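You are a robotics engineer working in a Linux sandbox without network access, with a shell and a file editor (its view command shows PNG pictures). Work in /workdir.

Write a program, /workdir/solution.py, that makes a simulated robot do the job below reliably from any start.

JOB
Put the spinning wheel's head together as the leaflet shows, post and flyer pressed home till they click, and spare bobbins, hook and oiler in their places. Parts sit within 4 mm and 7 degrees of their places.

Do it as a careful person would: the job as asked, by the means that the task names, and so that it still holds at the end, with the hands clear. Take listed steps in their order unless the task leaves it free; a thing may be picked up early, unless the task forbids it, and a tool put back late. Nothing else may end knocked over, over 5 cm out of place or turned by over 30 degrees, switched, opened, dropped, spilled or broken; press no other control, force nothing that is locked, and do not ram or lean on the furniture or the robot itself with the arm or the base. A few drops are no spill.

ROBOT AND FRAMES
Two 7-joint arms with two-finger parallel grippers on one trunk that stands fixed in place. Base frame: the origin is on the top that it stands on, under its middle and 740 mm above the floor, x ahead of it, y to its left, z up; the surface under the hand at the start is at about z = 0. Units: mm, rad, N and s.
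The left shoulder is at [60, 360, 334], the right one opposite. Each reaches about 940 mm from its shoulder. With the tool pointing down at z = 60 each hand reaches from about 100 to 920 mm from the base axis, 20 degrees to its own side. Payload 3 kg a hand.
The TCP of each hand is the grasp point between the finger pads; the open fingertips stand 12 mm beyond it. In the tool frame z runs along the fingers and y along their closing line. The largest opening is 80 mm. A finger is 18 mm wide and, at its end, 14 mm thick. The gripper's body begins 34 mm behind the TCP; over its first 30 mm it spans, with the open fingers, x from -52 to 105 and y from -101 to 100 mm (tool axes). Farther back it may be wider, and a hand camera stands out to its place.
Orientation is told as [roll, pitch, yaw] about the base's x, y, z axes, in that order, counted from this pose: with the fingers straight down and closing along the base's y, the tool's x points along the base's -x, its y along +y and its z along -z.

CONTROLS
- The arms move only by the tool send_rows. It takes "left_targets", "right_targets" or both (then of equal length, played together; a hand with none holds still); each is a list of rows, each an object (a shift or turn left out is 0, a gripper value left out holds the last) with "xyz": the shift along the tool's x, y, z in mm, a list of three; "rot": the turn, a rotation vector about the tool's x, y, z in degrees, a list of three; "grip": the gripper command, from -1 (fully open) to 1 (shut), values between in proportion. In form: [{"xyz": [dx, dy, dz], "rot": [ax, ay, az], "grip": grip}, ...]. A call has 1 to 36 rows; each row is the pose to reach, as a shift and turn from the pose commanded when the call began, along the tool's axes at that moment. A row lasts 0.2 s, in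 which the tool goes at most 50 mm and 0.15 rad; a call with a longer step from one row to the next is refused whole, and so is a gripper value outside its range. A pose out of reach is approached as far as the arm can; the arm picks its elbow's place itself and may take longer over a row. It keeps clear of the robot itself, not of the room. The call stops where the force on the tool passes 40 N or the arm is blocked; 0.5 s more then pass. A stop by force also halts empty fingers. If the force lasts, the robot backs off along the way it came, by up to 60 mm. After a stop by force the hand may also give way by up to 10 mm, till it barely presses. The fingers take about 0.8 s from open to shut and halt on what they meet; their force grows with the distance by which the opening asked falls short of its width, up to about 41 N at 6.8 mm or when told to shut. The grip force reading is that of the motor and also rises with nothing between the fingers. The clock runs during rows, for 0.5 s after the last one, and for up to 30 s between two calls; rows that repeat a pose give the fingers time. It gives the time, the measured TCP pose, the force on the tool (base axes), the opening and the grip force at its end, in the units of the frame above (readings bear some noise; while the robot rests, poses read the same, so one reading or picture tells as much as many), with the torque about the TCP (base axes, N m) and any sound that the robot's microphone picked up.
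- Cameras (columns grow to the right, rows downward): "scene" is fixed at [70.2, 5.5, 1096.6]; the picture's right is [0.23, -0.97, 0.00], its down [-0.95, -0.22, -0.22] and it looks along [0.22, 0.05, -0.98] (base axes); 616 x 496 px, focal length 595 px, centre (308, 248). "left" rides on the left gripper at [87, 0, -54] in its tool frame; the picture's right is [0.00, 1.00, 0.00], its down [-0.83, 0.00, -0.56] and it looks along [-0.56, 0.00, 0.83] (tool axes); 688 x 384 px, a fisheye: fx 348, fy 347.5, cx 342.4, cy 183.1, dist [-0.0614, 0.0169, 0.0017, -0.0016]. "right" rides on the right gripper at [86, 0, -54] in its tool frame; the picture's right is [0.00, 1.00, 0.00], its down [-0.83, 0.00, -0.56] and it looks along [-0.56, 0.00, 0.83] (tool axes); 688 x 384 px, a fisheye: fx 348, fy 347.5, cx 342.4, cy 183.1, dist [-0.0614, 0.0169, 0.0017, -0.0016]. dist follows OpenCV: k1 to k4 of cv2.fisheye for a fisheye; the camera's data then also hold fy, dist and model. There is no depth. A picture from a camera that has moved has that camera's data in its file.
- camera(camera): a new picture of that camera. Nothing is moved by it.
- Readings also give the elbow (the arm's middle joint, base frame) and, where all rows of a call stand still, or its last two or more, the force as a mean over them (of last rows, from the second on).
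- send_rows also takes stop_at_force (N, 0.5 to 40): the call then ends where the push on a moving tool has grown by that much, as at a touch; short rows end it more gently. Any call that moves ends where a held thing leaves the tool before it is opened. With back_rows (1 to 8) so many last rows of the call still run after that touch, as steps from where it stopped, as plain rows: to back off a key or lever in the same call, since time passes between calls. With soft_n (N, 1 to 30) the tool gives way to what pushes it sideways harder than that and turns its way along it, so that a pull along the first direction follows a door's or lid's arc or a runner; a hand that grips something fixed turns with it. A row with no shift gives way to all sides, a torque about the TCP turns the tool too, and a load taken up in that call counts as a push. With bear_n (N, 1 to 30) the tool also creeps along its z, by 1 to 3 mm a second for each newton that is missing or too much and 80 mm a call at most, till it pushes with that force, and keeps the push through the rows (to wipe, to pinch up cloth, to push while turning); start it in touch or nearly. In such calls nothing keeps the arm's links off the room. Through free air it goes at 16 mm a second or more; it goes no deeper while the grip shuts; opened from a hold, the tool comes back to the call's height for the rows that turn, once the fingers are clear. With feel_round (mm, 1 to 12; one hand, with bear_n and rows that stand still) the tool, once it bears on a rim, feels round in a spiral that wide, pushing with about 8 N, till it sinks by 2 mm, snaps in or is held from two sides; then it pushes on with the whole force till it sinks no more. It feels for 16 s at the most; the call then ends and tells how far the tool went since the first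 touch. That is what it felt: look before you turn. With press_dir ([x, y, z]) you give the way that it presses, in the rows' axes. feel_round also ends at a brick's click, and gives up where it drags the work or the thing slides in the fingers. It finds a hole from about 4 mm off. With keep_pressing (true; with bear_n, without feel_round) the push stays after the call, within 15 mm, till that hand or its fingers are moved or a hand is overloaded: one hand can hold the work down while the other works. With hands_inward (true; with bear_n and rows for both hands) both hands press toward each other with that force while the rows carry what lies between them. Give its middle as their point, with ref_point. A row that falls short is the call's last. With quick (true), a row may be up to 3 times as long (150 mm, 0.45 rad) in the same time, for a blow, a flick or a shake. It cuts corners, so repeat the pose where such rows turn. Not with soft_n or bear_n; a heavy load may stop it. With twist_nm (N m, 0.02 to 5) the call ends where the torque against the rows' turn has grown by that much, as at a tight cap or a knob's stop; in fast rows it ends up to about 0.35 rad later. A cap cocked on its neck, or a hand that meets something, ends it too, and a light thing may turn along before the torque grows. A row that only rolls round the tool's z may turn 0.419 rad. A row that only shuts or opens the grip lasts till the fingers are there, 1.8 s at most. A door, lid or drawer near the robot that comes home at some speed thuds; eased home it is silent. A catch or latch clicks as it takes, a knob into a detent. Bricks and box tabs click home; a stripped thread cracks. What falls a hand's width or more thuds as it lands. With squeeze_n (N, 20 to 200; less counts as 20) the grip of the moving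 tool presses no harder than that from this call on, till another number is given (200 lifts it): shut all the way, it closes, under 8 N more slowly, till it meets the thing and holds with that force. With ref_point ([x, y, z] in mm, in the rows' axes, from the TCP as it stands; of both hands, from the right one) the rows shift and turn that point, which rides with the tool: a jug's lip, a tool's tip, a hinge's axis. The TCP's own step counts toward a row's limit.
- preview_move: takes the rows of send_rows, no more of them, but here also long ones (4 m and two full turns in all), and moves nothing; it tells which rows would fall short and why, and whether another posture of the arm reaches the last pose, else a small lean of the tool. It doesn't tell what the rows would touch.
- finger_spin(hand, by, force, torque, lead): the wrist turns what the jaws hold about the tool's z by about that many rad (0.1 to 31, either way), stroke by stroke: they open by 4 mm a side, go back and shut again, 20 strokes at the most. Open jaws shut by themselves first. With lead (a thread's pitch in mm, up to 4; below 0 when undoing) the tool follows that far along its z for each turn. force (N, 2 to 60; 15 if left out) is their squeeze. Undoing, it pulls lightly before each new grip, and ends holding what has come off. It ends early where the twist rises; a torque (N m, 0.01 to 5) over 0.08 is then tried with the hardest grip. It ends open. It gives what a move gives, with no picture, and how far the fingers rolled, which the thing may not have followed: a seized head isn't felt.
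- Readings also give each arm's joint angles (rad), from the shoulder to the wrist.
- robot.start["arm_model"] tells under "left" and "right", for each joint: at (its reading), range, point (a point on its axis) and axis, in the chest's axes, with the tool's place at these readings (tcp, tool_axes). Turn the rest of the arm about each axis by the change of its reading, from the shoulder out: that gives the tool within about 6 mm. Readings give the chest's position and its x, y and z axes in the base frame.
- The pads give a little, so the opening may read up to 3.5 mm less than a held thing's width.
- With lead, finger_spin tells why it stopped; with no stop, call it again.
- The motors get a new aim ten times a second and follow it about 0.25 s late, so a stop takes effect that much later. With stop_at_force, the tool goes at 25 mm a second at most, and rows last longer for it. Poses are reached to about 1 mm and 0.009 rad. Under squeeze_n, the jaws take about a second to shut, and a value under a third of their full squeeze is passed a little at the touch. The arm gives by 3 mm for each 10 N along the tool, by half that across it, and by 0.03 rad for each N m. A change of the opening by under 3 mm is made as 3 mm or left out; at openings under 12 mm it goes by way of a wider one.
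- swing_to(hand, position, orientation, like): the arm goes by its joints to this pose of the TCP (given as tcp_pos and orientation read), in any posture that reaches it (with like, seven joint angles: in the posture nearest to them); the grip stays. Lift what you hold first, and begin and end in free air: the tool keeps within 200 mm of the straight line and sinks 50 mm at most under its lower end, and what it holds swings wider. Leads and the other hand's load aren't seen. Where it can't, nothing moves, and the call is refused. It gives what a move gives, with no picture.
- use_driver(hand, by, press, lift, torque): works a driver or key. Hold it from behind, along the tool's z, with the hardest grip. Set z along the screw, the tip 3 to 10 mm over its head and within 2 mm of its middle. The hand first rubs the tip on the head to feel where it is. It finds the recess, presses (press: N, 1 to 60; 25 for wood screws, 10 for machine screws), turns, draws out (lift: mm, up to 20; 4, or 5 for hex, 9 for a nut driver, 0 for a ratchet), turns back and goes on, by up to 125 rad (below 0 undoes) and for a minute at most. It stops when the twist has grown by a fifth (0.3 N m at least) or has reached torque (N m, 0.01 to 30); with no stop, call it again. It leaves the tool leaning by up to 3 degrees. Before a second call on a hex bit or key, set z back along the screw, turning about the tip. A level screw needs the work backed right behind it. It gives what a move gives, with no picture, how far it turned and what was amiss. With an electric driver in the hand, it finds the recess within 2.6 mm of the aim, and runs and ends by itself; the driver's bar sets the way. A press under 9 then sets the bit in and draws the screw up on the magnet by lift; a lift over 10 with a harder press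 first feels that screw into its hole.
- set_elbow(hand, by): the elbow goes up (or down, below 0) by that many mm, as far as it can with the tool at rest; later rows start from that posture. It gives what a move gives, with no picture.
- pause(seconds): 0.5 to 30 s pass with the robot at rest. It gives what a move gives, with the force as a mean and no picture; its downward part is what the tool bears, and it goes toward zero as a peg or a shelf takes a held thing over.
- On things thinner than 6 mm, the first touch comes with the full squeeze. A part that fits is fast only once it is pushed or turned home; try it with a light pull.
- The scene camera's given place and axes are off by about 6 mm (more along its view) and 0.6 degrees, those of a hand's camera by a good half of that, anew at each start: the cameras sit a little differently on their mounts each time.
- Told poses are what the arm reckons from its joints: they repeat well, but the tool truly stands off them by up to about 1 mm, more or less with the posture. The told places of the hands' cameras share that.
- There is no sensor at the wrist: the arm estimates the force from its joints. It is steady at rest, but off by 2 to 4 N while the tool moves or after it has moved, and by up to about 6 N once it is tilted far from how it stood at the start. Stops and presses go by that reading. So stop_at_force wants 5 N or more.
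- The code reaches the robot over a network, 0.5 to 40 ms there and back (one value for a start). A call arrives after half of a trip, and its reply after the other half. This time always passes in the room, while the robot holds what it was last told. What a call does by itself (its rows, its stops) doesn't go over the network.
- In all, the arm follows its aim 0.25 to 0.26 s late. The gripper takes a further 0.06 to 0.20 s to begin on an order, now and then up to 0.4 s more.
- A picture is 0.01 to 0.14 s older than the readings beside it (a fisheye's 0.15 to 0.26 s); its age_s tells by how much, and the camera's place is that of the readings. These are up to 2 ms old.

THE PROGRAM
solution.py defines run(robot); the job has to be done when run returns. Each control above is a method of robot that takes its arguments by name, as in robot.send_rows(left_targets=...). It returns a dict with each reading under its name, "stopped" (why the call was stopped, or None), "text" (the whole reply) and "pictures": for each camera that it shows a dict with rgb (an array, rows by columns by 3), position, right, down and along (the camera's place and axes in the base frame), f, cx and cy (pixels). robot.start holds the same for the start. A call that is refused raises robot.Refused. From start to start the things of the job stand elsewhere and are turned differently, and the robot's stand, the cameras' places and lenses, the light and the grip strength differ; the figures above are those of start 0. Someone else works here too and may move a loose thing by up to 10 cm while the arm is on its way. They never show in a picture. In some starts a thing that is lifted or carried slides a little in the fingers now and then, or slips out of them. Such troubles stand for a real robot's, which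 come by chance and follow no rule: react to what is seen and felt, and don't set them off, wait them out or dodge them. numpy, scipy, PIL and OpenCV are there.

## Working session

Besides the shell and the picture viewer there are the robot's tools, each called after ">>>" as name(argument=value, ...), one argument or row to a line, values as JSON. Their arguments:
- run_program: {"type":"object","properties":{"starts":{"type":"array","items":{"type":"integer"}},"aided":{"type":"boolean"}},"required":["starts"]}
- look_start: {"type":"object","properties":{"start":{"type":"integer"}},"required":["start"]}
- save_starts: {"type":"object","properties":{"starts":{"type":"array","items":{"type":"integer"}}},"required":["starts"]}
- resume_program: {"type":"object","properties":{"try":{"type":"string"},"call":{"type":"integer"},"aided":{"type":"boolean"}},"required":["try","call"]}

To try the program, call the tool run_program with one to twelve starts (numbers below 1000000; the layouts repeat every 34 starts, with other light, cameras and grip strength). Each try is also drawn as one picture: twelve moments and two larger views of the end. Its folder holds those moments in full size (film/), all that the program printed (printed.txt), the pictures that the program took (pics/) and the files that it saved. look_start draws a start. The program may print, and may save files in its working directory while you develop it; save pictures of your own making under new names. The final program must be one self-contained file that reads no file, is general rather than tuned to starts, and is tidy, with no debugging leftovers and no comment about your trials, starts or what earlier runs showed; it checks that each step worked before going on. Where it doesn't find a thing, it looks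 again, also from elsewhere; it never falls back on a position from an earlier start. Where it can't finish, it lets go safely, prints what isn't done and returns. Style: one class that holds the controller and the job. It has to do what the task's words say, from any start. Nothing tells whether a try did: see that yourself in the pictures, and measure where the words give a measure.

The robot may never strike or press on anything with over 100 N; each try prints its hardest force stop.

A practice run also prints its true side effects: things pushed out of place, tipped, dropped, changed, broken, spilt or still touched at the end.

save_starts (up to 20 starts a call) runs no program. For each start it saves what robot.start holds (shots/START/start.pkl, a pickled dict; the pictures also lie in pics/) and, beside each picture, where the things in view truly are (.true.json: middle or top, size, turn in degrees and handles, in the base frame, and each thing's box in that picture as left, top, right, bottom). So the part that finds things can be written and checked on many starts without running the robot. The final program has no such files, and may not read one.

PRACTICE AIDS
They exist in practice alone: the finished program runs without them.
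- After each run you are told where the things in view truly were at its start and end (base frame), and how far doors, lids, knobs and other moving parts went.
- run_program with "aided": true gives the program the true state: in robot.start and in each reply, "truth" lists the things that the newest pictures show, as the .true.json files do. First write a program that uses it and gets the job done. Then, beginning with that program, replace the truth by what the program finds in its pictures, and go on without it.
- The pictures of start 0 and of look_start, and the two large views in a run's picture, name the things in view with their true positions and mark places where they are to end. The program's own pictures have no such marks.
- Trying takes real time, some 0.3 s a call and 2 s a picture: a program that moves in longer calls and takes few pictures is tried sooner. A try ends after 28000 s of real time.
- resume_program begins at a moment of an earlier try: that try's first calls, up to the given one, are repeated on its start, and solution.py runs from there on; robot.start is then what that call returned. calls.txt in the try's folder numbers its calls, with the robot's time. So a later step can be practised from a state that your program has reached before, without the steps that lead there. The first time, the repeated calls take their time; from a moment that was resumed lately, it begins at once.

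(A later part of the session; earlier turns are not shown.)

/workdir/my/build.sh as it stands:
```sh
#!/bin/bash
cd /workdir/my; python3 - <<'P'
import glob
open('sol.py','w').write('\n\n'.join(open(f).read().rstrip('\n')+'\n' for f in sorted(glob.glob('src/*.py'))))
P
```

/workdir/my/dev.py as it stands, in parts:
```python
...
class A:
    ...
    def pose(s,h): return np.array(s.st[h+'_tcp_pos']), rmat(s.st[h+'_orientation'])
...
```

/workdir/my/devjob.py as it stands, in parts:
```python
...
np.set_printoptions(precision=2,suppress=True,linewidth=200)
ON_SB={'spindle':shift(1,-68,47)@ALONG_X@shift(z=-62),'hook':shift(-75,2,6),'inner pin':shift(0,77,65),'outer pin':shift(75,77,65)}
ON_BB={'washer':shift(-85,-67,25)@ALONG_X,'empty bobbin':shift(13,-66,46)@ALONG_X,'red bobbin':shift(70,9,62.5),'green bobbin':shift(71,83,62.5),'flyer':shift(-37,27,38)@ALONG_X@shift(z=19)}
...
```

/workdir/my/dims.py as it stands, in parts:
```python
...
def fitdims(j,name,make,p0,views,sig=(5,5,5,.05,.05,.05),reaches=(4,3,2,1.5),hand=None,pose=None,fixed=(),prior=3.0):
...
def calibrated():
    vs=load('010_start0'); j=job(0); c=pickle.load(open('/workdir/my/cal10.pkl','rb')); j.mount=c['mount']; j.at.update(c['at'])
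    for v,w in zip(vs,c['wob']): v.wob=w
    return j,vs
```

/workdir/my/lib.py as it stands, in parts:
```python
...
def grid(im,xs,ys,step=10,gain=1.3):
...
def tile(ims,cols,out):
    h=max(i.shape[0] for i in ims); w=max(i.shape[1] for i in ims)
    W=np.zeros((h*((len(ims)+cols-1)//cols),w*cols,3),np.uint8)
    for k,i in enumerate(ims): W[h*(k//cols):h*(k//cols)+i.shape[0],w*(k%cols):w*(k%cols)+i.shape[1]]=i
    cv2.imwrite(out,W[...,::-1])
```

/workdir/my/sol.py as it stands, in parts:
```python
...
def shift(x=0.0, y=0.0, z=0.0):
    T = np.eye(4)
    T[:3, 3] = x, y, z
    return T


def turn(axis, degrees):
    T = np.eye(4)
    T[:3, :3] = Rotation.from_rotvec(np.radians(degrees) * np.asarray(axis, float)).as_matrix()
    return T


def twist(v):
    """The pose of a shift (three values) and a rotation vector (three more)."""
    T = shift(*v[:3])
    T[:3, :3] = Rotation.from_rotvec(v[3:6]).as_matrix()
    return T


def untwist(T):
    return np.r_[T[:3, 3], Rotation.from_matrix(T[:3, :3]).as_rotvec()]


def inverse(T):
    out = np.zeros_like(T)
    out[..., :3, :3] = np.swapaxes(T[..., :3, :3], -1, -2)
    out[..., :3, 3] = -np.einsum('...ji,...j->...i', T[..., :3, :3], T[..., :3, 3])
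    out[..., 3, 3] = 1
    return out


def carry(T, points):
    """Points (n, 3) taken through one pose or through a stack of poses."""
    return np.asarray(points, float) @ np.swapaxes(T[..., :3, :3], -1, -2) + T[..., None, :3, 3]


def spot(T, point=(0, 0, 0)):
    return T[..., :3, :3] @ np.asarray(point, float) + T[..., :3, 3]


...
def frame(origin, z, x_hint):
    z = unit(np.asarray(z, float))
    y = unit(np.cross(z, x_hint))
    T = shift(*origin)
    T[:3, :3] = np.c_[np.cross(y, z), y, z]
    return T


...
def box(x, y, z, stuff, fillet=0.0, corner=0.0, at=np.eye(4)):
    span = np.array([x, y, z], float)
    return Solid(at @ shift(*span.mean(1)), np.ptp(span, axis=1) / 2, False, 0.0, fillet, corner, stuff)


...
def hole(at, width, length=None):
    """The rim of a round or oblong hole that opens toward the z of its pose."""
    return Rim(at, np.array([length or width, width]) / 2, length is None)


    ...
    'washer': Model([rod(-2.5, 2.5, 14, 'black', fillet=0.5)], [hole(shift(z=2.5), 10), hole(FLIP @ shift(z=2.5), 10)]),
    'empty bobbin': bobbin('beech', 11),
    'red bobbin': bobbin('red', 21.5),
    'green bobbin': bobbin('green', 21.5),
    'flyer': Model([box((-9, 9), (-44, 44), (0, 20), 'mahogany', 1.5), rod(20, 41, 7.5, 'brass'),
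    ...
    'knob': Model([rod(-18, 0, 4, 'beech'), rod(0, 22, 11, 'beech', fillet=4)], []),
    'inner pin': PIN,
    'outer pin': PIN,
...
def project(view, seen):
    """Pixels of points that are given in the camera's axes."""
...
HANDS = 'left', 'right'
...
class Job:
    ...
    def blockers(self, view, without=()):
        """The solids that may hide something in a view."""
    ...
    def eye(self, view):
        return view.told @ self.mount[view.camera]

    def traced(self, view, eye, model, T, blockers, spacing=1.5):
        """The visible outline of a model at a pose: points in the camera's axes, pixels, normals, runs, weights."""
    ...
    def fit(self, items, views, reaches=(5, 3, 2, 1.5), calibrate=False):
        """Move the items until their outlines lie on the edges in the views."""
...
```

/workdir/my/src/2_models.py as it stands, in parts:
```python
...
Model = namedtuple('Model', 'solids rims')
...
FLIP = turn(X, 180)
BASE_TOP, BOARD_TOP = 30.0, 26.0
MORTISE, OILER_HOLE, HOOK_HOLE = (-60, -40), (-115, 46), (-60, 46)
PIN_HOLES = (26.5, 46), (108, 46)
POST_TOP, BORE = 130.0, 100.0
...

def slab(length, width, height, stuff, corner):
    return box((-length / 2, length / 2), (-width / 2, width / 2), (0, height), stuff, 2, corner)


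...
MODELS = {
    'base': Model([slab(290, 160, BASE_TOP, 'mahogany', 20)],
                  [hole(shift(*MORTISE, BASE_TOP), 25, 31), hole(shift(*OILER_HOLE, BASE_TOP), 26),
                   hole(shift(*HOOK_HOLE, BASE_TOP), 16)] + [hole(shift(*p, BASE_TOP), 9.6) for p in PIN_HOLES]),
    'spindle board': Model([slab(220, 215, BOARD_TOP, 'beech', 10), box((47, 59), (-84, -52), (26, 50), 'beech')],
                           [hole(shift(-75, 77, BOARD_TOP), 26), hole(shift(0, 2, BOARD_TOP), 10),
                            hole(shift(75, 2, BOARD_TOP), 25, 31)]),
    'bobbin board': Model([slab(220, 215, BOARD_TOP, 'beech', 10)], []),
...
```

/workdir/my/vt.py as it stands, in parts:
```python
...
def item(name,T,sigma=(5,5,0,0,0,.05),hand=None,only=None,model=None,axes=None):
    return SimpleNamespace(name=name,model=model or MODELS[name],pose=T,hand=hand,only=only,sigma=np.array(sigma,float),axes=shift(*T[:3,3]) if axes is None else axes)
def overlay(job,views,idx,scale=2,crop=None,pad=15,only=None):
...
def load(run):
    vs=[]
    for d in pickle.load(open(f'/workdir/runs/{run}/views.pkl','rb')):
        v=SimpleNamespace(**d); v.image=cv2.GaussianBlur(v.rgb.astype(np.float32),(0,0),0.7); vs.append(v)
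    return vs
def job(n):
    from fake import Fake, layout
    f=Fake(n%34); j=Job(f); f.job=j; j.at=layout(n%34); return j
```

View /workdir/my/v.png

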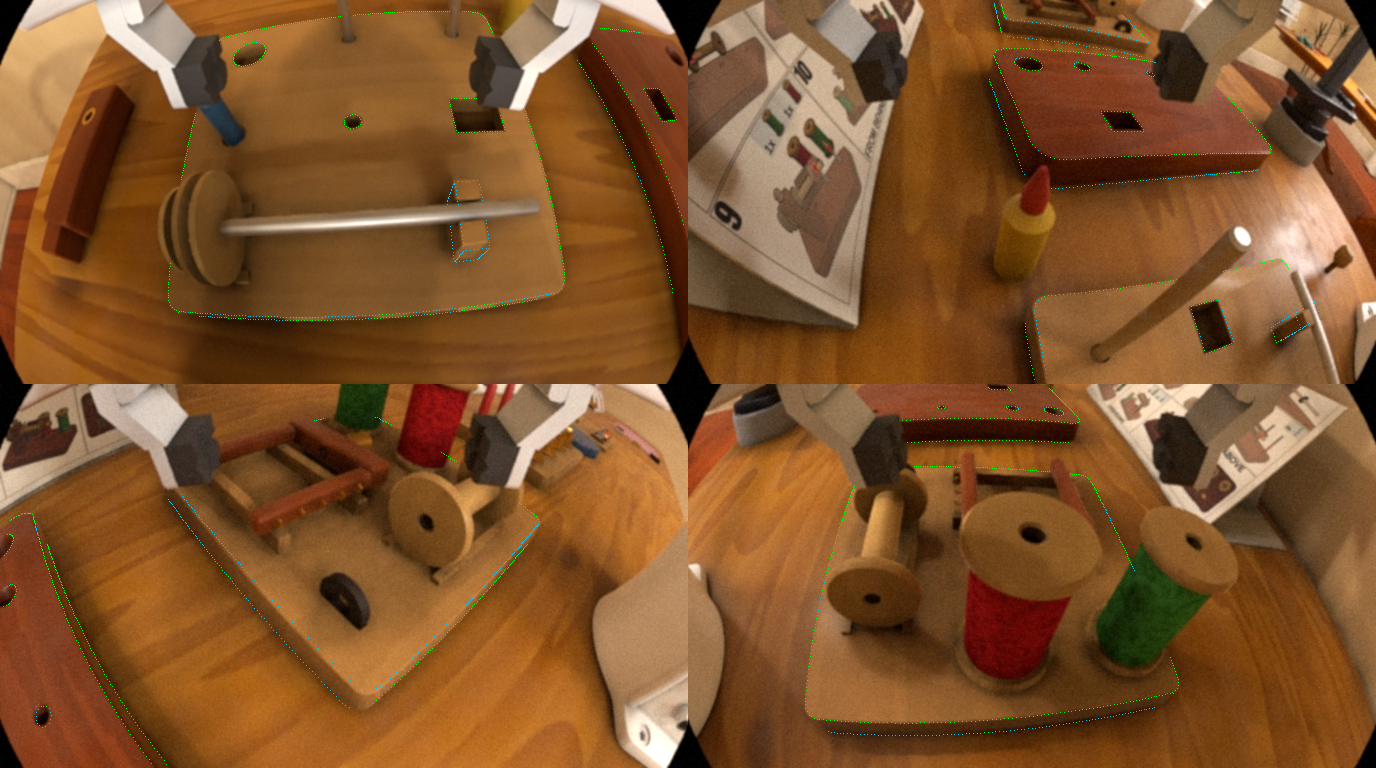

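```bash
cd /workdir/my; sed -i 's/BASE_TOP, BOARD_TOP = 30.0, 26.0/BASE_TOP, BOARD_TOP = 30.0, 20.0/; s/(-84, -52), (26, 50)/(-84, -52), (20, 45)/' src/2_models.py; ./build.sh
cat > t5.py <<'E'
from dims import *
vs=load('010_start0')[:38]; j=job(0)
def base(p): return Model([box((-p.l/2,p.l/2),(-p.w/2,p.w/2),(0,p.h),'m',p.f,p.c)],[hole(shift(p.mx,p.my,p.h),p.mw,p.ml),hole(shift(p.ox,p.hy,p.h),p.od),hole(shift(p.hx,p.hy,p.h),p.hd),hole(shift(p.ax,p.hy,p.h),p.pd),hole(shift(p.bx,p.hy,p.h),p.pd)])
def sb(p): return Model([box((-p.l/2,p.l/2),(-p.w/2,p.w/2),(0,p.h),'m',p.f,p.c),box((p.x0,p.x1),(p.y0,p.y1),(p.h,p.z1),'b')],[hole(shift(p.mx,p.my,p.h),p.mw,p.ml),hole(shift(p.ox,p.oy,p.h),p.od),hole(shift(p.kx,p.my,p.h),p.kd)])
def bb(p): return Model([box((-p.l/2,p.l/2),(-p.w/2,p.w/2),(0,p.h),'m',p.f,p.c)],[])
P={'base':(base,dict(l=290,w=160,h=30,f=2,c=20,mx=-60,my=-40,mw=25,ml=31,ox=-115,hy=46,od=26,hx=-60,hd=16,ax=26.5,bx=108,pd=9.6)),
'spindle board':(sb,dict(l=220,w=215,h=20,f=2,c=10,x0=47,x1=59,y0=-84,y1=-52,z1=48,mx=75,my=2,mw=25,ml=31,ox=-75,oy=77,od=26,kx=0,kd=10)),
'bobbin board':(bb,dict(l=220,w=215,h=20,f=2,c=10))}
for rep in range(2):
    its=[item(b,j.at[b]) for b in P]
    j.fit(its,vs,(10,6,4,3,2,1.5) if rep==0 else (3,2,1.5),calibrate=True)
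    for i in its: print(i.name,i.pose[:3,3],np.degrees(untwist(i.pose)[5]),i.support,i.spread); j.at[i.name]=i.pose
    for c in HANDS: print(c,untwist(j.mount[c])*[1,1,1,1e3,1e3,1e3])
    w=j.dbg_state[30:].reshape(-1,6); print(w.std(0))
    for v,x in zip(vs,w): v.wob=twist(x)
    pickle.dump(dict(mount=j.mount,at=j.at,wob=[twist(x) for x in w]),open('cal10.pkl','wb'))
    for n,idx in (('base',[0,1,2,3,4,5,18,25,27]),('spindle board',[6,7,8,9,14,15,17,20,21]),('bobbin board',[25,26,27,28,29,30,31,32,35,37])):
        T,p=fitdims(j,n,P[n][0],P[n][1],[vs[i] for i in idx],(3,3,0,0,0,.02),(3,2),fixed=['h'])
        P[n]=(P[n][0],p); MODELS[n]=P[n][0](SimpleNamespace(**p)); j.at[n]=T
E
time python3 t5.py
```

```text
base [283.25  14.92  -0.  ] -170.62854178113486 0.5749095620633246 [0.13 0.11 0.   0.   0.   0.  ]
spindle board [315.5  308.45   0.  ] -87.83271406481799 0.6773657210746175 [0.11 0.1  0.   0.   0.   0.  ]
bobbin board [ 313.78 -264.57    0.  ] -87.2552341695625 0.632787390194682 [0.13 0.1  0.   0.   0.   0.  ]
left [-0.62 -1.2   3.84 -3.17 -1.26 -2.01]
right [ 0.91  0.27  2.13 -1.06  1.59 -1.81]
[0.35 0.38 0.31 0.   0.   0.  ]
base d pose [-0.27 -0.31 -0.    0.   -0.   -0.  ] {'l': '289.52±0.26', 'w': '160.15±0.19', 'f': '3.24±0.23', 'c': '20.27±0.60', 'mx': '-60.41±0.18', 'my': '-40.26±0.15', 'mw': '23.78±0.27', 'ml': '29.98±0.29', 'ox': '-115.22±0.20', 'hy': '44.91±0.13', 'od': '25.19±0.26', 'hx': '-60.06±0.22', 'hd': '15.27±0.28', 'ax': '25.02±0.29', 'bx': '105.58±0.33', 'pd': '9.02±0.26'}
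spindle board d pose [-0.04  0.03 -0.    0.   -0.    0.  ] {'l': '220.00±0.11', 'w': '215.00±0.10', 'f': '1.88±0.13', 'c': '8.55±0.40', 'x0': '45.70±0.16', 'x1': '56.73±0.13', 'y0': '-82.60±0.15', 'y1': '-52.71±0.12', 'z1': '48.89±0.20', 'mx': '74.89±0.09', 'my': '2.44±0.08', 'mw': '24.39±0.17', 'ml': '30.73±0.17', 'ox': '-74.74±0.11', 'oy': '77.12±0.13', 'od': '26.32±0.16', 'kx': '0.08±0.14', 'kd': '9.62±0.19'}
bobbin board d pose [ 0.02 -0.06  0.   -0.   -0.   -0.  ] {'l': '219.92±0.13', 'w': '214.98±0.15', 'f': '1.76±0.17', 'c': '7.99±0.42'}
base [282.96  14.76  -0.  ] -170.68114929909643 0.6995556058704486 [0.11 0.1  0.   0.   0.   0.  ]
spindle board [315.48 308.38  -0.  ] -87.82883526765346 0.734779159252863 [0.11 0.1  0.   0.   0.   0.  ]
bobbin board [ 313.79 -264.15    0.  ] -87.24405692122114 0.6718314211472567 [0.13 0.1  0.   0.   0.   0.  ]
left [-0.79 -1.04  3.88 -3.03 -1.1  -1.85]
right [ 0.88  0.29  2.25 -0.89  1.67 -2.09]
[0.33 0.33 0.24 0.   0.   0.  ]
base d pose [-0.02 -0.01  0.    0.   -0.    0.  ] {'l': '289.90±0.27', 'w': '160.40±0.17', 'f': '4.02±0.20', 'c': '20.54±0.70', 'mx': '-60.32±0.18', 'my': '-40.17±0.14', 'mw': '23.73±0.25', 'ml': '29.85±0.27', 'ox': '-115.11±0.20', 'hy': '44.89±0.12', 'od': '25.31±0.23', 'hx': '-60.03±0.21', 'hd': '15.28±0.25', 'ax': '24.92±0.26', 'bx': '105.40±0.30', 'pd': '9.00±0.20'}
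spindle board d pose [-0.01  0.02 -0.   -0.   -0.    0.  ] {'l': '219.87±0.11', 'w': '214.91±0.10', 'f': '1.62±0.13', 'c': '8.45±0.41', 'x0': '45.12±0.11', 'x1': '56.67±0.11', 'y0': '-82.12±0.15', 'y1': '-52.71±0.11', 'z1': '49.21±0.17', 'mx': '74.89±0.09', 'my': '2.46±0.08', 'mw': '24.37±0.15', 'ml': '30.71±0.16', 'ox': '-74.76±0.11', 'oy': '77.14±0.13', 'od': '26.33±0.15', 'kx': '0.10±0.14', 'kd': '9.60±0.18'}
bobbin board d pose [ 0.02 -0.09  0.   -0.    0.    0.  ] {'l': '219.96±0.13', 'w': '214.98±0.14', 'f': '1.56±0.16', 'c': '8.03±0.42'}
real	1m33.880s
user	1m39.258s
sys	0m1.941s
```

```bash
cd /workdir/my; python3 - <<'E'
p='src/2_models.py'; s=open(p).read()
s=s.replace("(-60, -40), (-115, 46), (-60, 46)","(-60, -40), (-115, 45), (-60, 45)").replace("(26.5, 46), (108, 46)","(25, 45), (105, 45)")
s=s.replace("def slab(length, width, height, stuff, corner):","def slab(length, width, height, stuff, fillet, corner):").replace("stuff, 2, corner)","stuff, fillet, corner)")
s=s.replace("'mahogany', 20)]","'mahogany', 4, 20)]").replace("'beech', 10)","'beech', 1.7, 8)").replace("BASE_TOP), 25, 31)","BASE_TOP), 24.3, 30.4)").replace("BASE_TOP), 26)","BASE_TOP), 25.8)").replace("BASE_TOP), 16)","BASE_TOP), 15.8)").replace("BASE_TOP), 9.6)","BASE_TOP), 9.4)")
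s=s.replace("box((47, 59), (-84, -52), (20, 45), 'beech')","box((45, 57), (-82.5, -52.5), (20, 49), 'beech')")
s=s.replace("hole(shift(-75, 77, BOARD_TOP), 26), hole(shift(0, 2, BOARD_TOP), 10)","hole(shift(-75, 77.5, BOARD_TOP), 26.2), hole(shift(0, 2.5, BOARD_TOP), 9.6)").replace("hole(shift(75, 2, BOARD_TOP), 25, 31)","hole(shift(75, 2.5, BOARD_TOP), 24.4, 30.6)")
open(p,'w').write(s)
p='devjob.py'; s=open(p).read()
s=s.replace("shift(1,-68,47)","shift(1,-67.5,47)").replace("shift(-75,2,6)","shift(-75,2.5,6)").replace("shift(0,77,65)","shift(0,77.5,65)").replace("shift(75,77,65)","shift(75,77.5,65)")
open(p,'w').write(s)
E
./build.sh
cat > t6.py <<'E'
from dims import *
from devjob import ON_SB,ON_BB
vs=load('010_start0')[:38]; j=job(0)
its=[item(b,j.at[b]) for b in ('base','spindle board','bobbin board')]
j.fit(its,vs,(10,6,4,3,2,1.5,1.5),calibrate=True)
for i in its: print(i.name,i.pose[:3,3],np.degrees(untwist(i.pose)[5]),i.support,i.spread); j.at[i.name]=i.pose
for c in HANDS: print(c,untwist(j.mount[c])*[1,1,1,1e3,1e3,1e3])
w=j.dbg_state[30:].reshape(-1,6); print(w.std(0))
for b,on in (('spindle board',ON_SB),('bobbin board',ON_BB)):
    j.at.update({n:j.at[b]@T for n,T in on.items()})
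pickle.dump(dict(mount=j.mount,at=j.at,wob=[twist(x) for x in w]),open('cal10.pkl','wb'))
E
python3 t6.py
cat > t7.py <<'E'
from dims import *
j,vs=calibrated()
ims=[]
for n,idx in (('spindle',[6,7]),('knob',[12,13]),('hook',[15,16]),('oiler',[17,19])):
    j.dbg=[(i,0,(l:=j.traced(vs[i],j.eye(vs[i])@vs[i].wob,MODELS[n],j.at[n],j.blockers(vs[i],[n]))),np.zeros(len(l.run)),np.ones(len(l.run)),None) for i in idx]
    ims+=overlay(j,vs,idx,scale=2 if n=='spindle' else 3,crop=True,pad=20)
tile(ims[:2],2,'m0.png'); tile(ims[2:],6,'m1.png')
a,b=cv2.imread('m0.png'),cv2.imread('m1.png'); W=max(a.shape[1],b.shape[1]); cv2.imwrite('v.png',np.vstack([np.pad(x,((0,0),(0,W-x.shape[1]),(0,0))) for x in (a,b)]))
E
python3 t7.py
```

```text
base [283.11  14.68  -0.  ] -170.69036012612284 0.7178526157042109 [0.11 0.1  0.   0.   0.   0.  ]
spindle board [315.43 308.26   0.  ] -87.83254384417197 0.7411863367551835 [0.11 0.1  0.   0.   0.   0.  ]
bobbin board [ 313.77 -264.1     0.  ] -87.25788805986522 0.6593499230308071 [0.13 0.11 0.   0.   0.   0.  ]
left [-0.82 -1.    3.77 -2.79 -0.79 -1.84]
right [ 0.94  0.27  2.24 -1.02  1.45 -2.01]
[0.36 0.35 0.23 0.   0.   0.  ]
```

View /workdir/my/v.png

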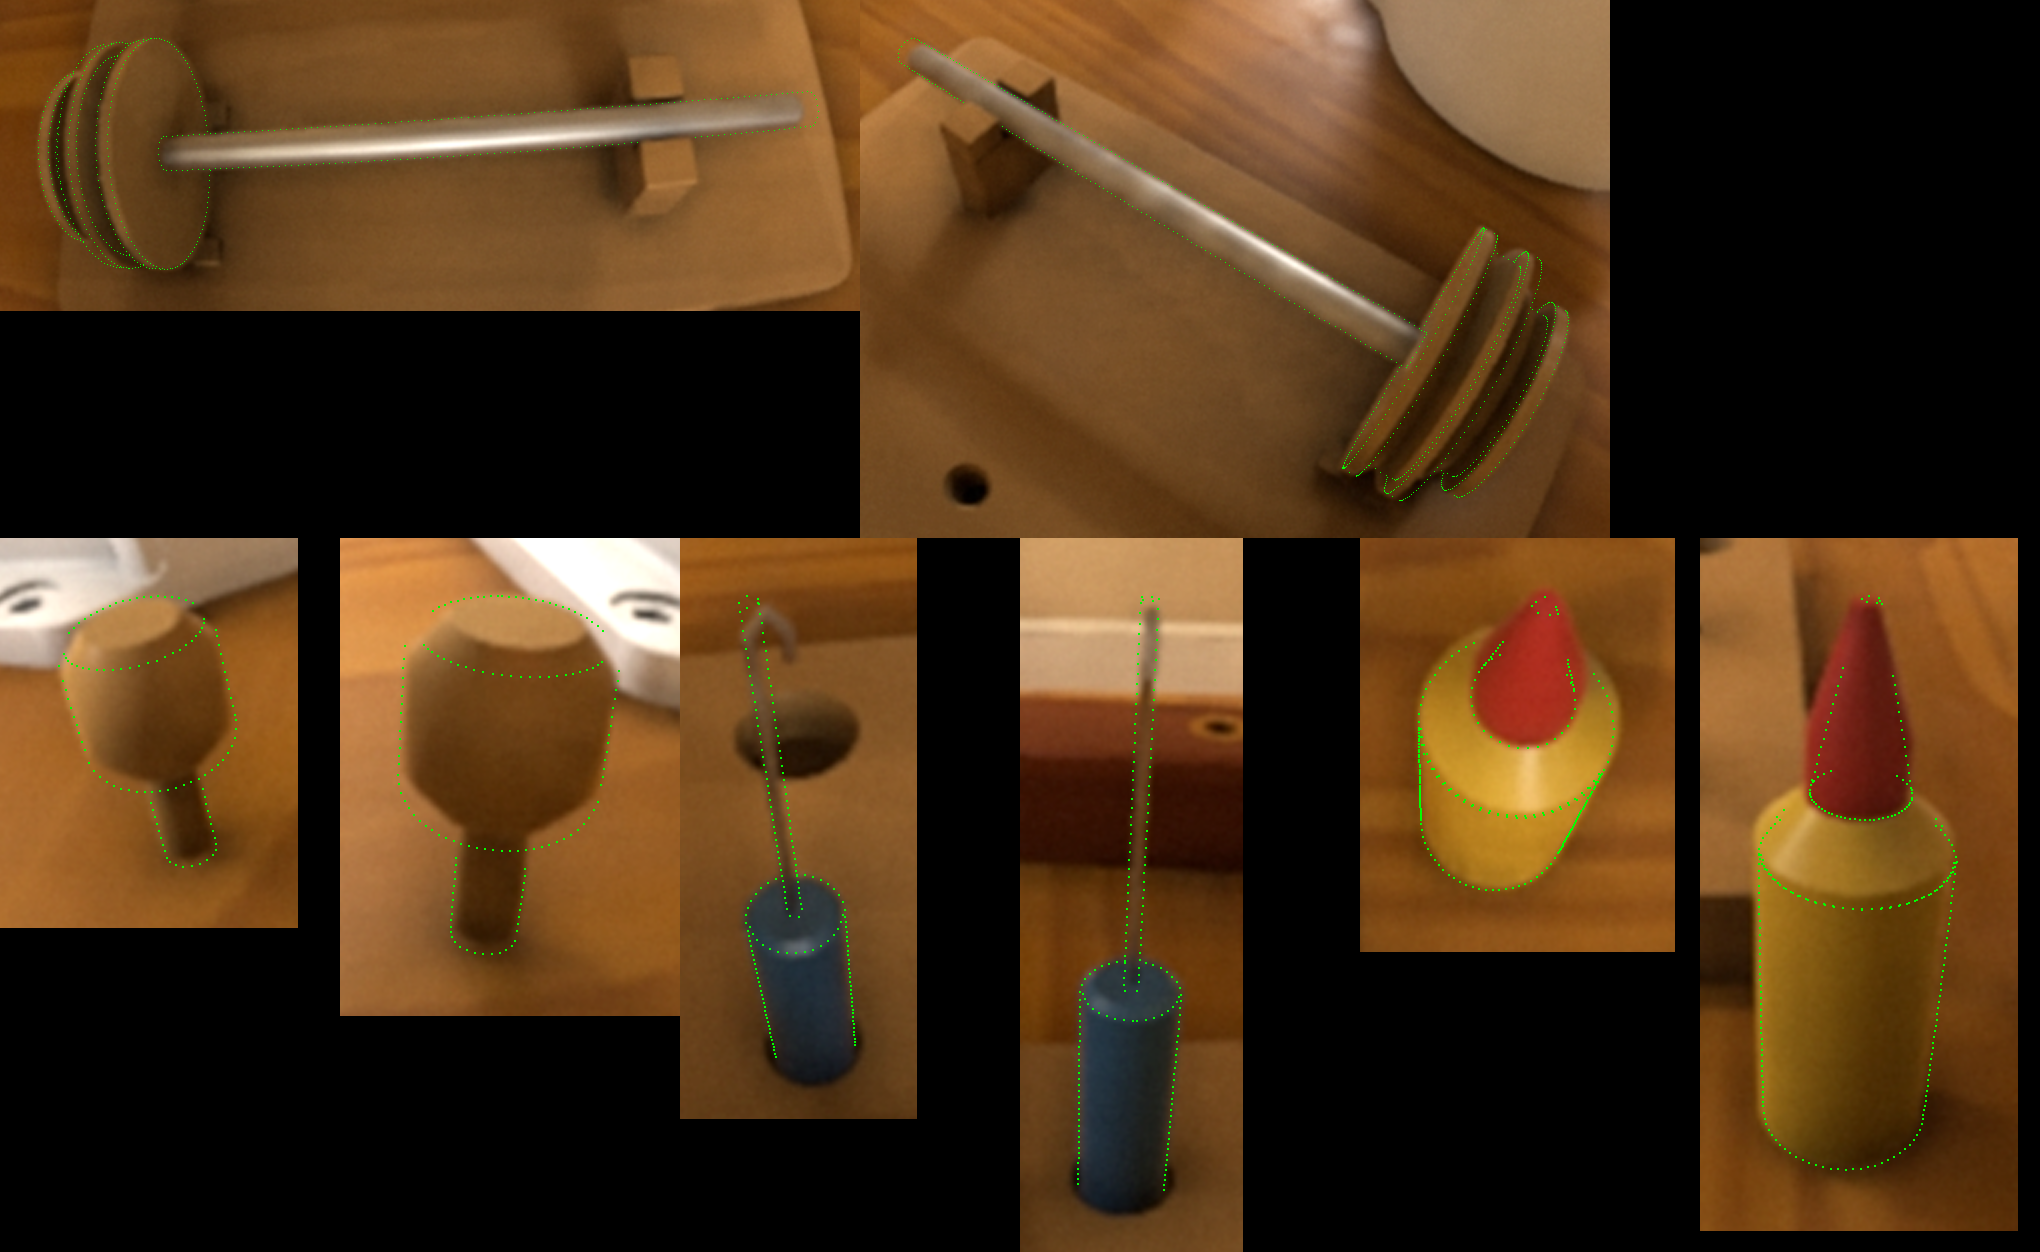

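```bash
cd /workdir/my; cat > t7.py <<'E'
from dims import *
import sys
j,vs=calibrated()
def spindle(p): return Model([rod(p.z5,p.z4,p.r3,'b'),rod(p.z4,p.z3,p.g2,'b'),rod(p.z3,p.z2,p.r2,'b'),rod(p.z2,p.z1,p.g1,'b'),rod(p.z1,0,p.r1,'b'),rod(0,p.l-p.t,p.r,'s'),rod(p.l-p.t,p.l,p.r,'s',top=p.rt)],[])
def knob(p): return Model([rod(-18,0,p.r,'b'),rod(0,p.z1,p.r0,'b',top=p.R),rod(p.z1,p.z2,p.R,'b'),rod(p.z2,p.z3,p.R,'b',top=p.rt)],[])
def hook(p): return Model([rod(0,p.h,p.r,'b',fillet=1),rod(p.h,p.l,p.w,'s')],[])
def oiler(p): return Model([rod(0,p.z1,p.r,'y',fillet=1),rod(p.z1,p.z2,p.r,'y',top=p.n),rod(p.z2,p.z3,p.n,'r'),rod(p.z3,p.z4,p.n,'r',top=p.t)],[])
def pin(p): return Model([rod(-59,p.l,p.r,'s',fillet=p.f)],[])
def post(p): return Model([box((-p.a,p.a),(-p.b,p.b),(0,p.top),'m',p.f),box((-p.ta,p.ta),(-p.tb,p.tb),(-p.tl,0),'m',p.tf)],[hole(turn(Z,a)@shift(p.a,0,p.bore)@ALONG_X,d) for a in (0,180) for d in (p.d1,p.d2)]+[hole(shift(z=p.top),10)])
def washer(p): return Model([rod(-p.t,p.t,p.r,'k',fillet=p.f)],[hole(shift(z=p.t),p.d),hole(FLIP@shift(z=p.t),p.d)])
def bob(p): return Model([rod(-p.l,-p.l+p.t,p.R,'b',fillet=p.f),rod(-p.l+p.t,p.l-p.t,p.r,'x'),rod(p.l-p.t,p.l,p.R,'b',fillet=p.f)],[hole(shift(z=p.l),p.d),hole(FLIP@shift(z=p.l),p.d)])
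def flyer(p): return Model([box((-p.h,p.h),(-p.w,p.w),(0,p.t),'m',p.f),rod(p.t,p.o,p.r,'br'),box((-p.ah,p.ah),(-p.ao,-p.ai),(-p.l,0),'m',p.f),box((-p.ah,p.ah),(p.ai,p.ao),(-p.l,0),'m',p.f)],[hole(FLIP,p.d)])
S={'spindle':(spindle,dict(z5=-23,z4=-20,z3=-13,z2=-10,z1=-3,r3=21,g2=17,r2=26,g1=22,r1=27,l=147,t=5,r=4,rt=2.5),[6,7,8,9,14,16],(3,3,1,.02,.02,.02)),
'knob':(knob,dict(r=4,r0=6,z1=6,z2=16,z3=22,R=11,rt=7),[10,11,12,13],(3,3,0,0,0,0)),
'hook':(hook,dict(h=54,r=7,l=107,w=1),[14,15,16,20],(3,3,0,.02,.02,0)),
'oiler':(oiler,dict(z1=50,z2=56,z3=62,z4=80,r=12,n=6,t=1.5),[17,18,19],(3,3,0,0,0,0)),
'inner pin':(pin,dict(l=59,r=4,f=.5),[8,17,18,19,20,21],(3,3,0,.02,.02,0)),
'post':(post,dict(a=18,b=20,top=130,f=2,ta=15,tb=12,tl=22,tf=.5,bore=100,d1=10,d2=18),[22,23,24,15,16,6],(4,4,0.3,0,0,.03)),
'washer':(washer,dict(t=2.5,r=14,f=.5,d=10),[25,26,27,28,32,34],(3,3,1,.03,.03,.03)),
'empty bobbin':(bob,dict(l=42.5,t=6,R=26,r=11,f=1.5,d=10),[26,28,29,30,32,33,34,37],(3,3,1,.02,.02,.02)),
'red bobbin':(bob,dict(l=42.5,t=6,R=26,r=21.5,f=1.5,d=10),[29,30,32,33,34,35,36,37],(3,3,.1,0,0,0)),
'green bobbin':(bob,dict(l=42.5,t=6,R=26,r=21.5,f=1.5,d=10),[30,31,36,37],(3,3,.1,0,0,0)),
'flyer':(flyer,dict(h=9,w=44,t=20,f=1.5,o=41,r=7.5,ah=6,ao=44,ai=34,l=79,d=9),[26,27,28,29,30,31,32,33,35],(3,3,1,.02,.02,.02))}
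for n in sys.argv[1].split(','):
    mk,p,idx,sg=S[n]; V=[vs[i] for i in idx]
    T,p=fitdims(j,n,mk,p,V,sg,(6,4,2.5,1.5))
    for b in ('spindle board','bobbin board'):
        rel=inverse(j.at[b])@T
        if np.abs(rel[:2,3]).max()<110: print('   on',b,rel[:3,3],rel[:3,2])
    tile(overlay(j,V,range(min(len(V),6)),scale=3,crop=True,pad=12),3,f'o_{n.replace(" ","")}.png')
E
(python3 t7.py "spindle,knob,hook,oiler,inner pin,post" > o1.txt &  python3 t7.py "washer,empty bobbin,red bobbin,green bobbin,flyer" > o2.txt; wait); cat o1.txt o2.txt
```

```text
spindle d pose [ 0.23 -0.79  0.23 -0.01  0.    0.  ] {'z5': '-23.91±0.12', 'z4': '-20.84±0.11', 'z3': '-12.01±0.10', 'z2': '-11.86±0.11', 'z1': '-2.96±0.10', 'r3': '20.93±0.11', 'g2': '20.53±0.15', 'r2': '26.84±0.09', 'g1': '18.46±0.28', 'r1': '26.97±0.07', 'l': '145.88±0.50', 't': '2.52±0.59', 'r': '3.49±0.03', 'rt': '2.09±0.40'}
   on spindle board [-60.2  -67.3   47.23] [1.   0.   0.01]
knob d pose [-0.55  0.73  0.    0.   -0.   -0.  ] {'r': '3.67±0.10', 'r0': '6.69±0.40', 'z1': '4.82±0.21', 'z2': '16.65±0.28', 'z3': '22.09±0.13', 'R': '10.85±0.06', 'rt': '7.04±0.11'}
hook d pose [-0.01 -0.01  0.   -0.    0.   -0.  ] {'h': '54.16±0.24', 'r': '6.90±0.06', 'l': '107.65±0.43', 'w': '0.81±0.04'}
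   on spindle board [-74.99   2.49   6.  ] [-0.  0.  1.]
oiler d pose [-0.2  -0.28  0.   -0.   -0.   -0.  ] {'z1': '50.24±0.16', 'z2': '56.22±0.21', 'z3': '63.18±0.32', 'z4': '80.10±0.41', 'r': '11.98±0.05', 'n': '6.08±0.08', 't': '1.71±0.22'}
inner pin d pose [-0.25 -0.48 -0.    0.   -0.   -0.  ] {'l': '57.42±0.53', 'r': '3.92±0.06', 'f': '-0.60±1.53'}
   on spindle board [ 0.47 77.23 65.  ] [ 0. -0.  1.]
post d pose [ 2.61 -1.2  -0.07  0.    0.    0.  ] {'a': '16.67±0.18', 'b': '19.45±0.10', 'top': '125.91±0.32', 'f': '1.06±0.48', 'ta': '15.64±0.37', 'tb': '12.75±0.43', 'tl': '24.33±0.24', 'tf': '2.43±1.23', 'bore': '96.89±0.23', 'd1': '12.86±0.33', 'd2': '13.02±0.32'}
washer d pose [ 0.34 -0.04 -0.07 -0.   -0.    0.  ] {'t': '2.61±0.10', 'r': '13.84±0.12', 'f': '0.41±0.36', 'd': '11.72±0.36'}
   on bobbin board [-84.94 -66.66  24.93] [1. 0. 0.]
empty bobbin d pose [ 0.54  0.49 -0.32 -0.    0.   -0.  ] {'l': '42.85±0.07', 't': '7.32±0.12', 'R': '24.66±0.09', 'r': '10.24±0.04', 'f': '0.57±0.26', 'd': '11.21±0.37'}
   on bobbin board [ 12.53 -65.44  45.68] [ 1. -0.  0.]
red bobbin d pose [-0.75 -0.02  0.    0.   -0.   -0.  ] {'l': '42.64±0.21', 't': '7.06±0.35', 'R': '25.80±0.14', 'r': '22.00±0.08', 'f': '3.02±0.54', 'd': '10.01±0.32'}
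   on bobbin board [69.99  8.25 62.5 ] [ 0. -0.  1.]
green bobbin d pose [-4.82  0.27  0.06 -0.    0.    0.  ] {'l': '42.67±0.22', 't': '6.06±0.34', 'R': '24.46±0.20', 'r': '21.44±0.07', 'f': '1.32±0.64', 'd': '4.56±1.05'}
   on bobbin board [70.5  78.19 62.56] [-0.  0.  1.]
flyer d pose [ 0.32 -1.19  0.05 -0.    0.    0.  ] {'h': '8.13±0.12', 'w': '43.15±0.12', 't': '19.67±0.09', 'f': '1.61±0.23', 'o': '39.94±0.13', 'r': '7.85±0.09', 'ah': '4.78±0.11', 'ao': '43.70±0.06', 'ai': '33.10±0.06', 'l': '79.81±0.15', 'd': '9.85±0.36'}
   on bobbin board [-16.79  27.26  38.05] [1. 0. 0.]
```

```bash
cd /workdir/my; cat > st.py <<'E'
import cv2,numpy as np,sys
ims=[cv2.imread(f) for f in sys.argv[1:]]; W=min(max(i.shape[1] for i in ims),1600)
ims=[cv2.resize(i,None,fx=W/i.shape[1],fy=W/i.shape[1],interpolation=cv2.INTER_AREA) if i.shape[1]>W else i for i in ims]
cv2.imwrite('/workdir/my/v.png',np.vstack([np.pad(x,((0,0),(0,max(W-x.shape[1],0)),(0,0)))[:,:W] for x in ims]))
E
python3 st.py o_post.png o_emptybobbin.png
```

```text
(no output)
```

View /workdir/my/v.png

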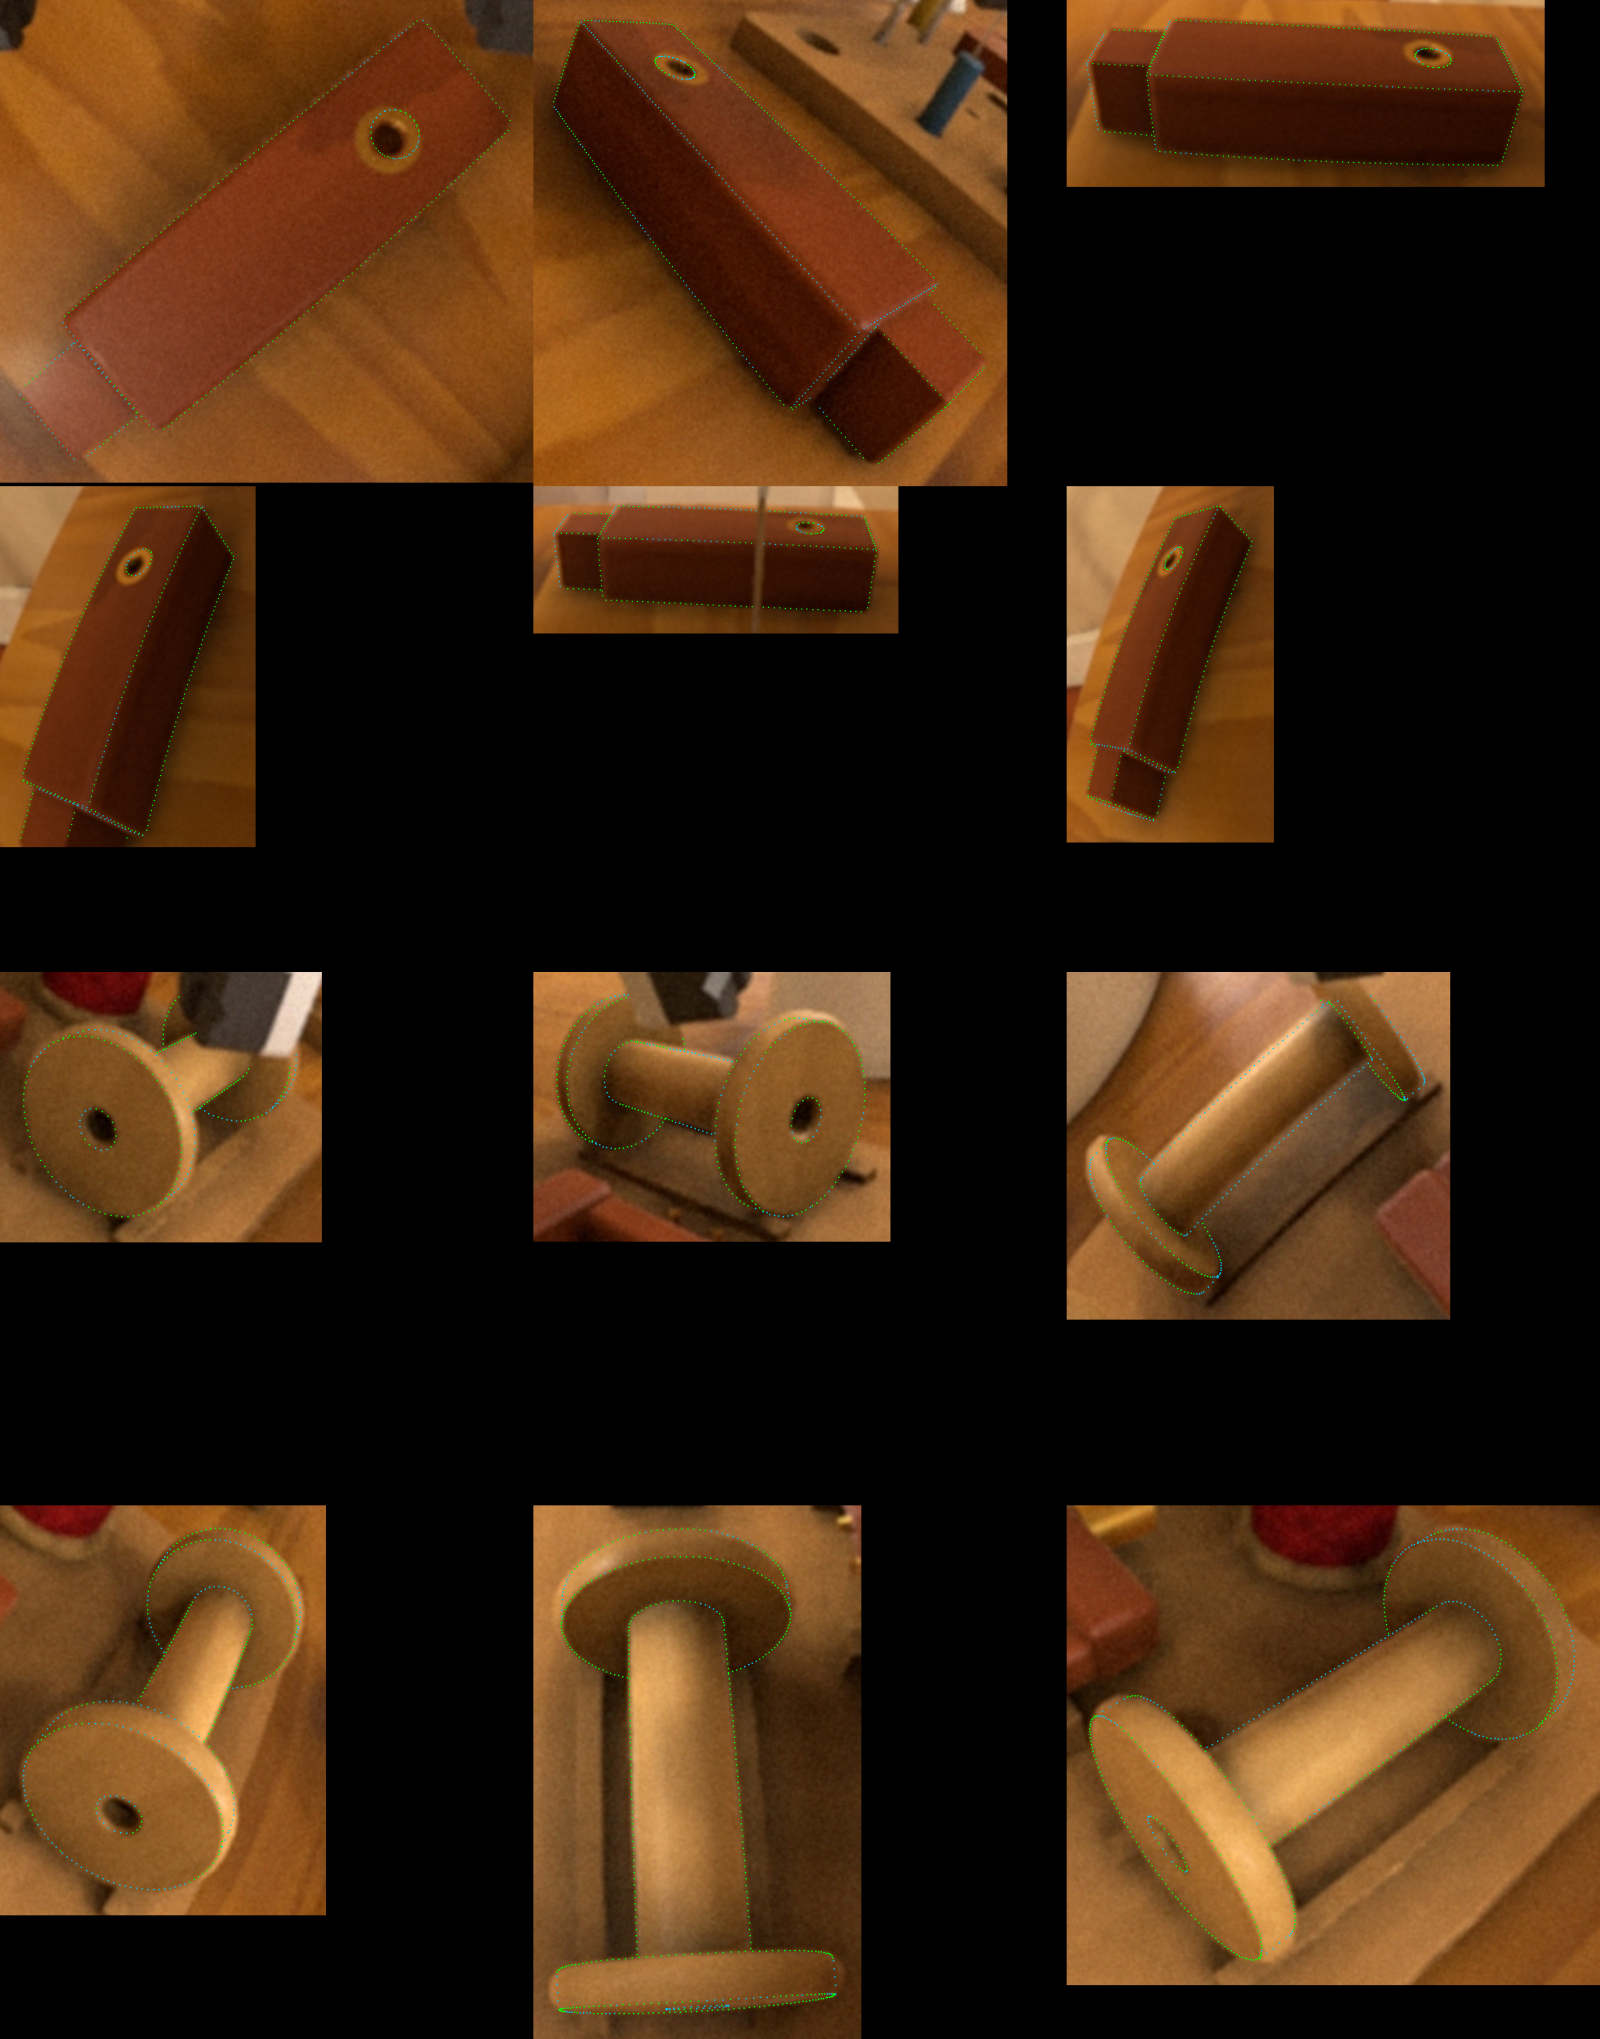

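```bash
cd /workdir/my; cat >> dims.py <<'E'
def rect(j,v,T,xr,yr,res,step=5,gain=1.5):
    from lib import grid
    xs=np.arange(xr[0],xr[1],res); ys=np.arange(yr[1],yr[0],-res)
    P=np.stack(np.broadcast_arrays(xs[None],ys[:,None],0*xs[None]),-1)
    eye=j.eye(v)@getattr(v,'wob',np.eye(4))
    uv=project(v,carry(inverse(eye)@T,P.reshape(-1,3))).reshape(P.shape[:2]+(2,)).astype(np.float32)
    return grid(cv2.remap(v.rgb,uv[...,0],uv[...,1],cv2.INTER_CUBIC),xs,ys,step,gain)
E
cat > t8.py <<'E'
from dims import *
j,vs=calibrated()
P=j.at['post']; print(P)
top=P@shift(-18 if P[2,0]<0 else 18,0,0)@frame((0,0,0),-X if P[2,0]<0 else X,Z)
ims=[rect(j,vs[22],top,(-35,135),(-25,25),.125)]
tile(ims,1,'m0.png')
S=j.at['spindle']
ims=[rect(j,vs[6],frame(spot(S),Z,S[:3,2]),(-30,155),(-12,12),.125)]
tile(ims,1,'m1.png')
B=j.at['empty bobbin']@shift(0.3,.5,0); R=j.at['red bobbin']@shift(0,-.75,0); W=j.at['washer']; F=j.at['flyer']
ims=[rect(j,vs[34],R@shift(z=42.5),(-12,12),(-12,12),.06),rect(j,vs[28],B@shift(z=-42.5),(-12,12),(-12,12),.06),rect(j,vs[28],W@shift(z=2.5),(-16,16),(-16,16),.08),rect(j,vs[28],F,(-12,12),(-12,12),.06)]
tile(ims,4,'m2.png')
E
python3 t8.py; python3 st.py m0.png m1.png m2.png
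```

```text
[[  0.     0.07   1.   250.13]
 [ -0.     1.    -0.07 536.77]
 [ -1.     0.     0.    18.  ]
 [  0.     0.     0.     1.  ]]
```

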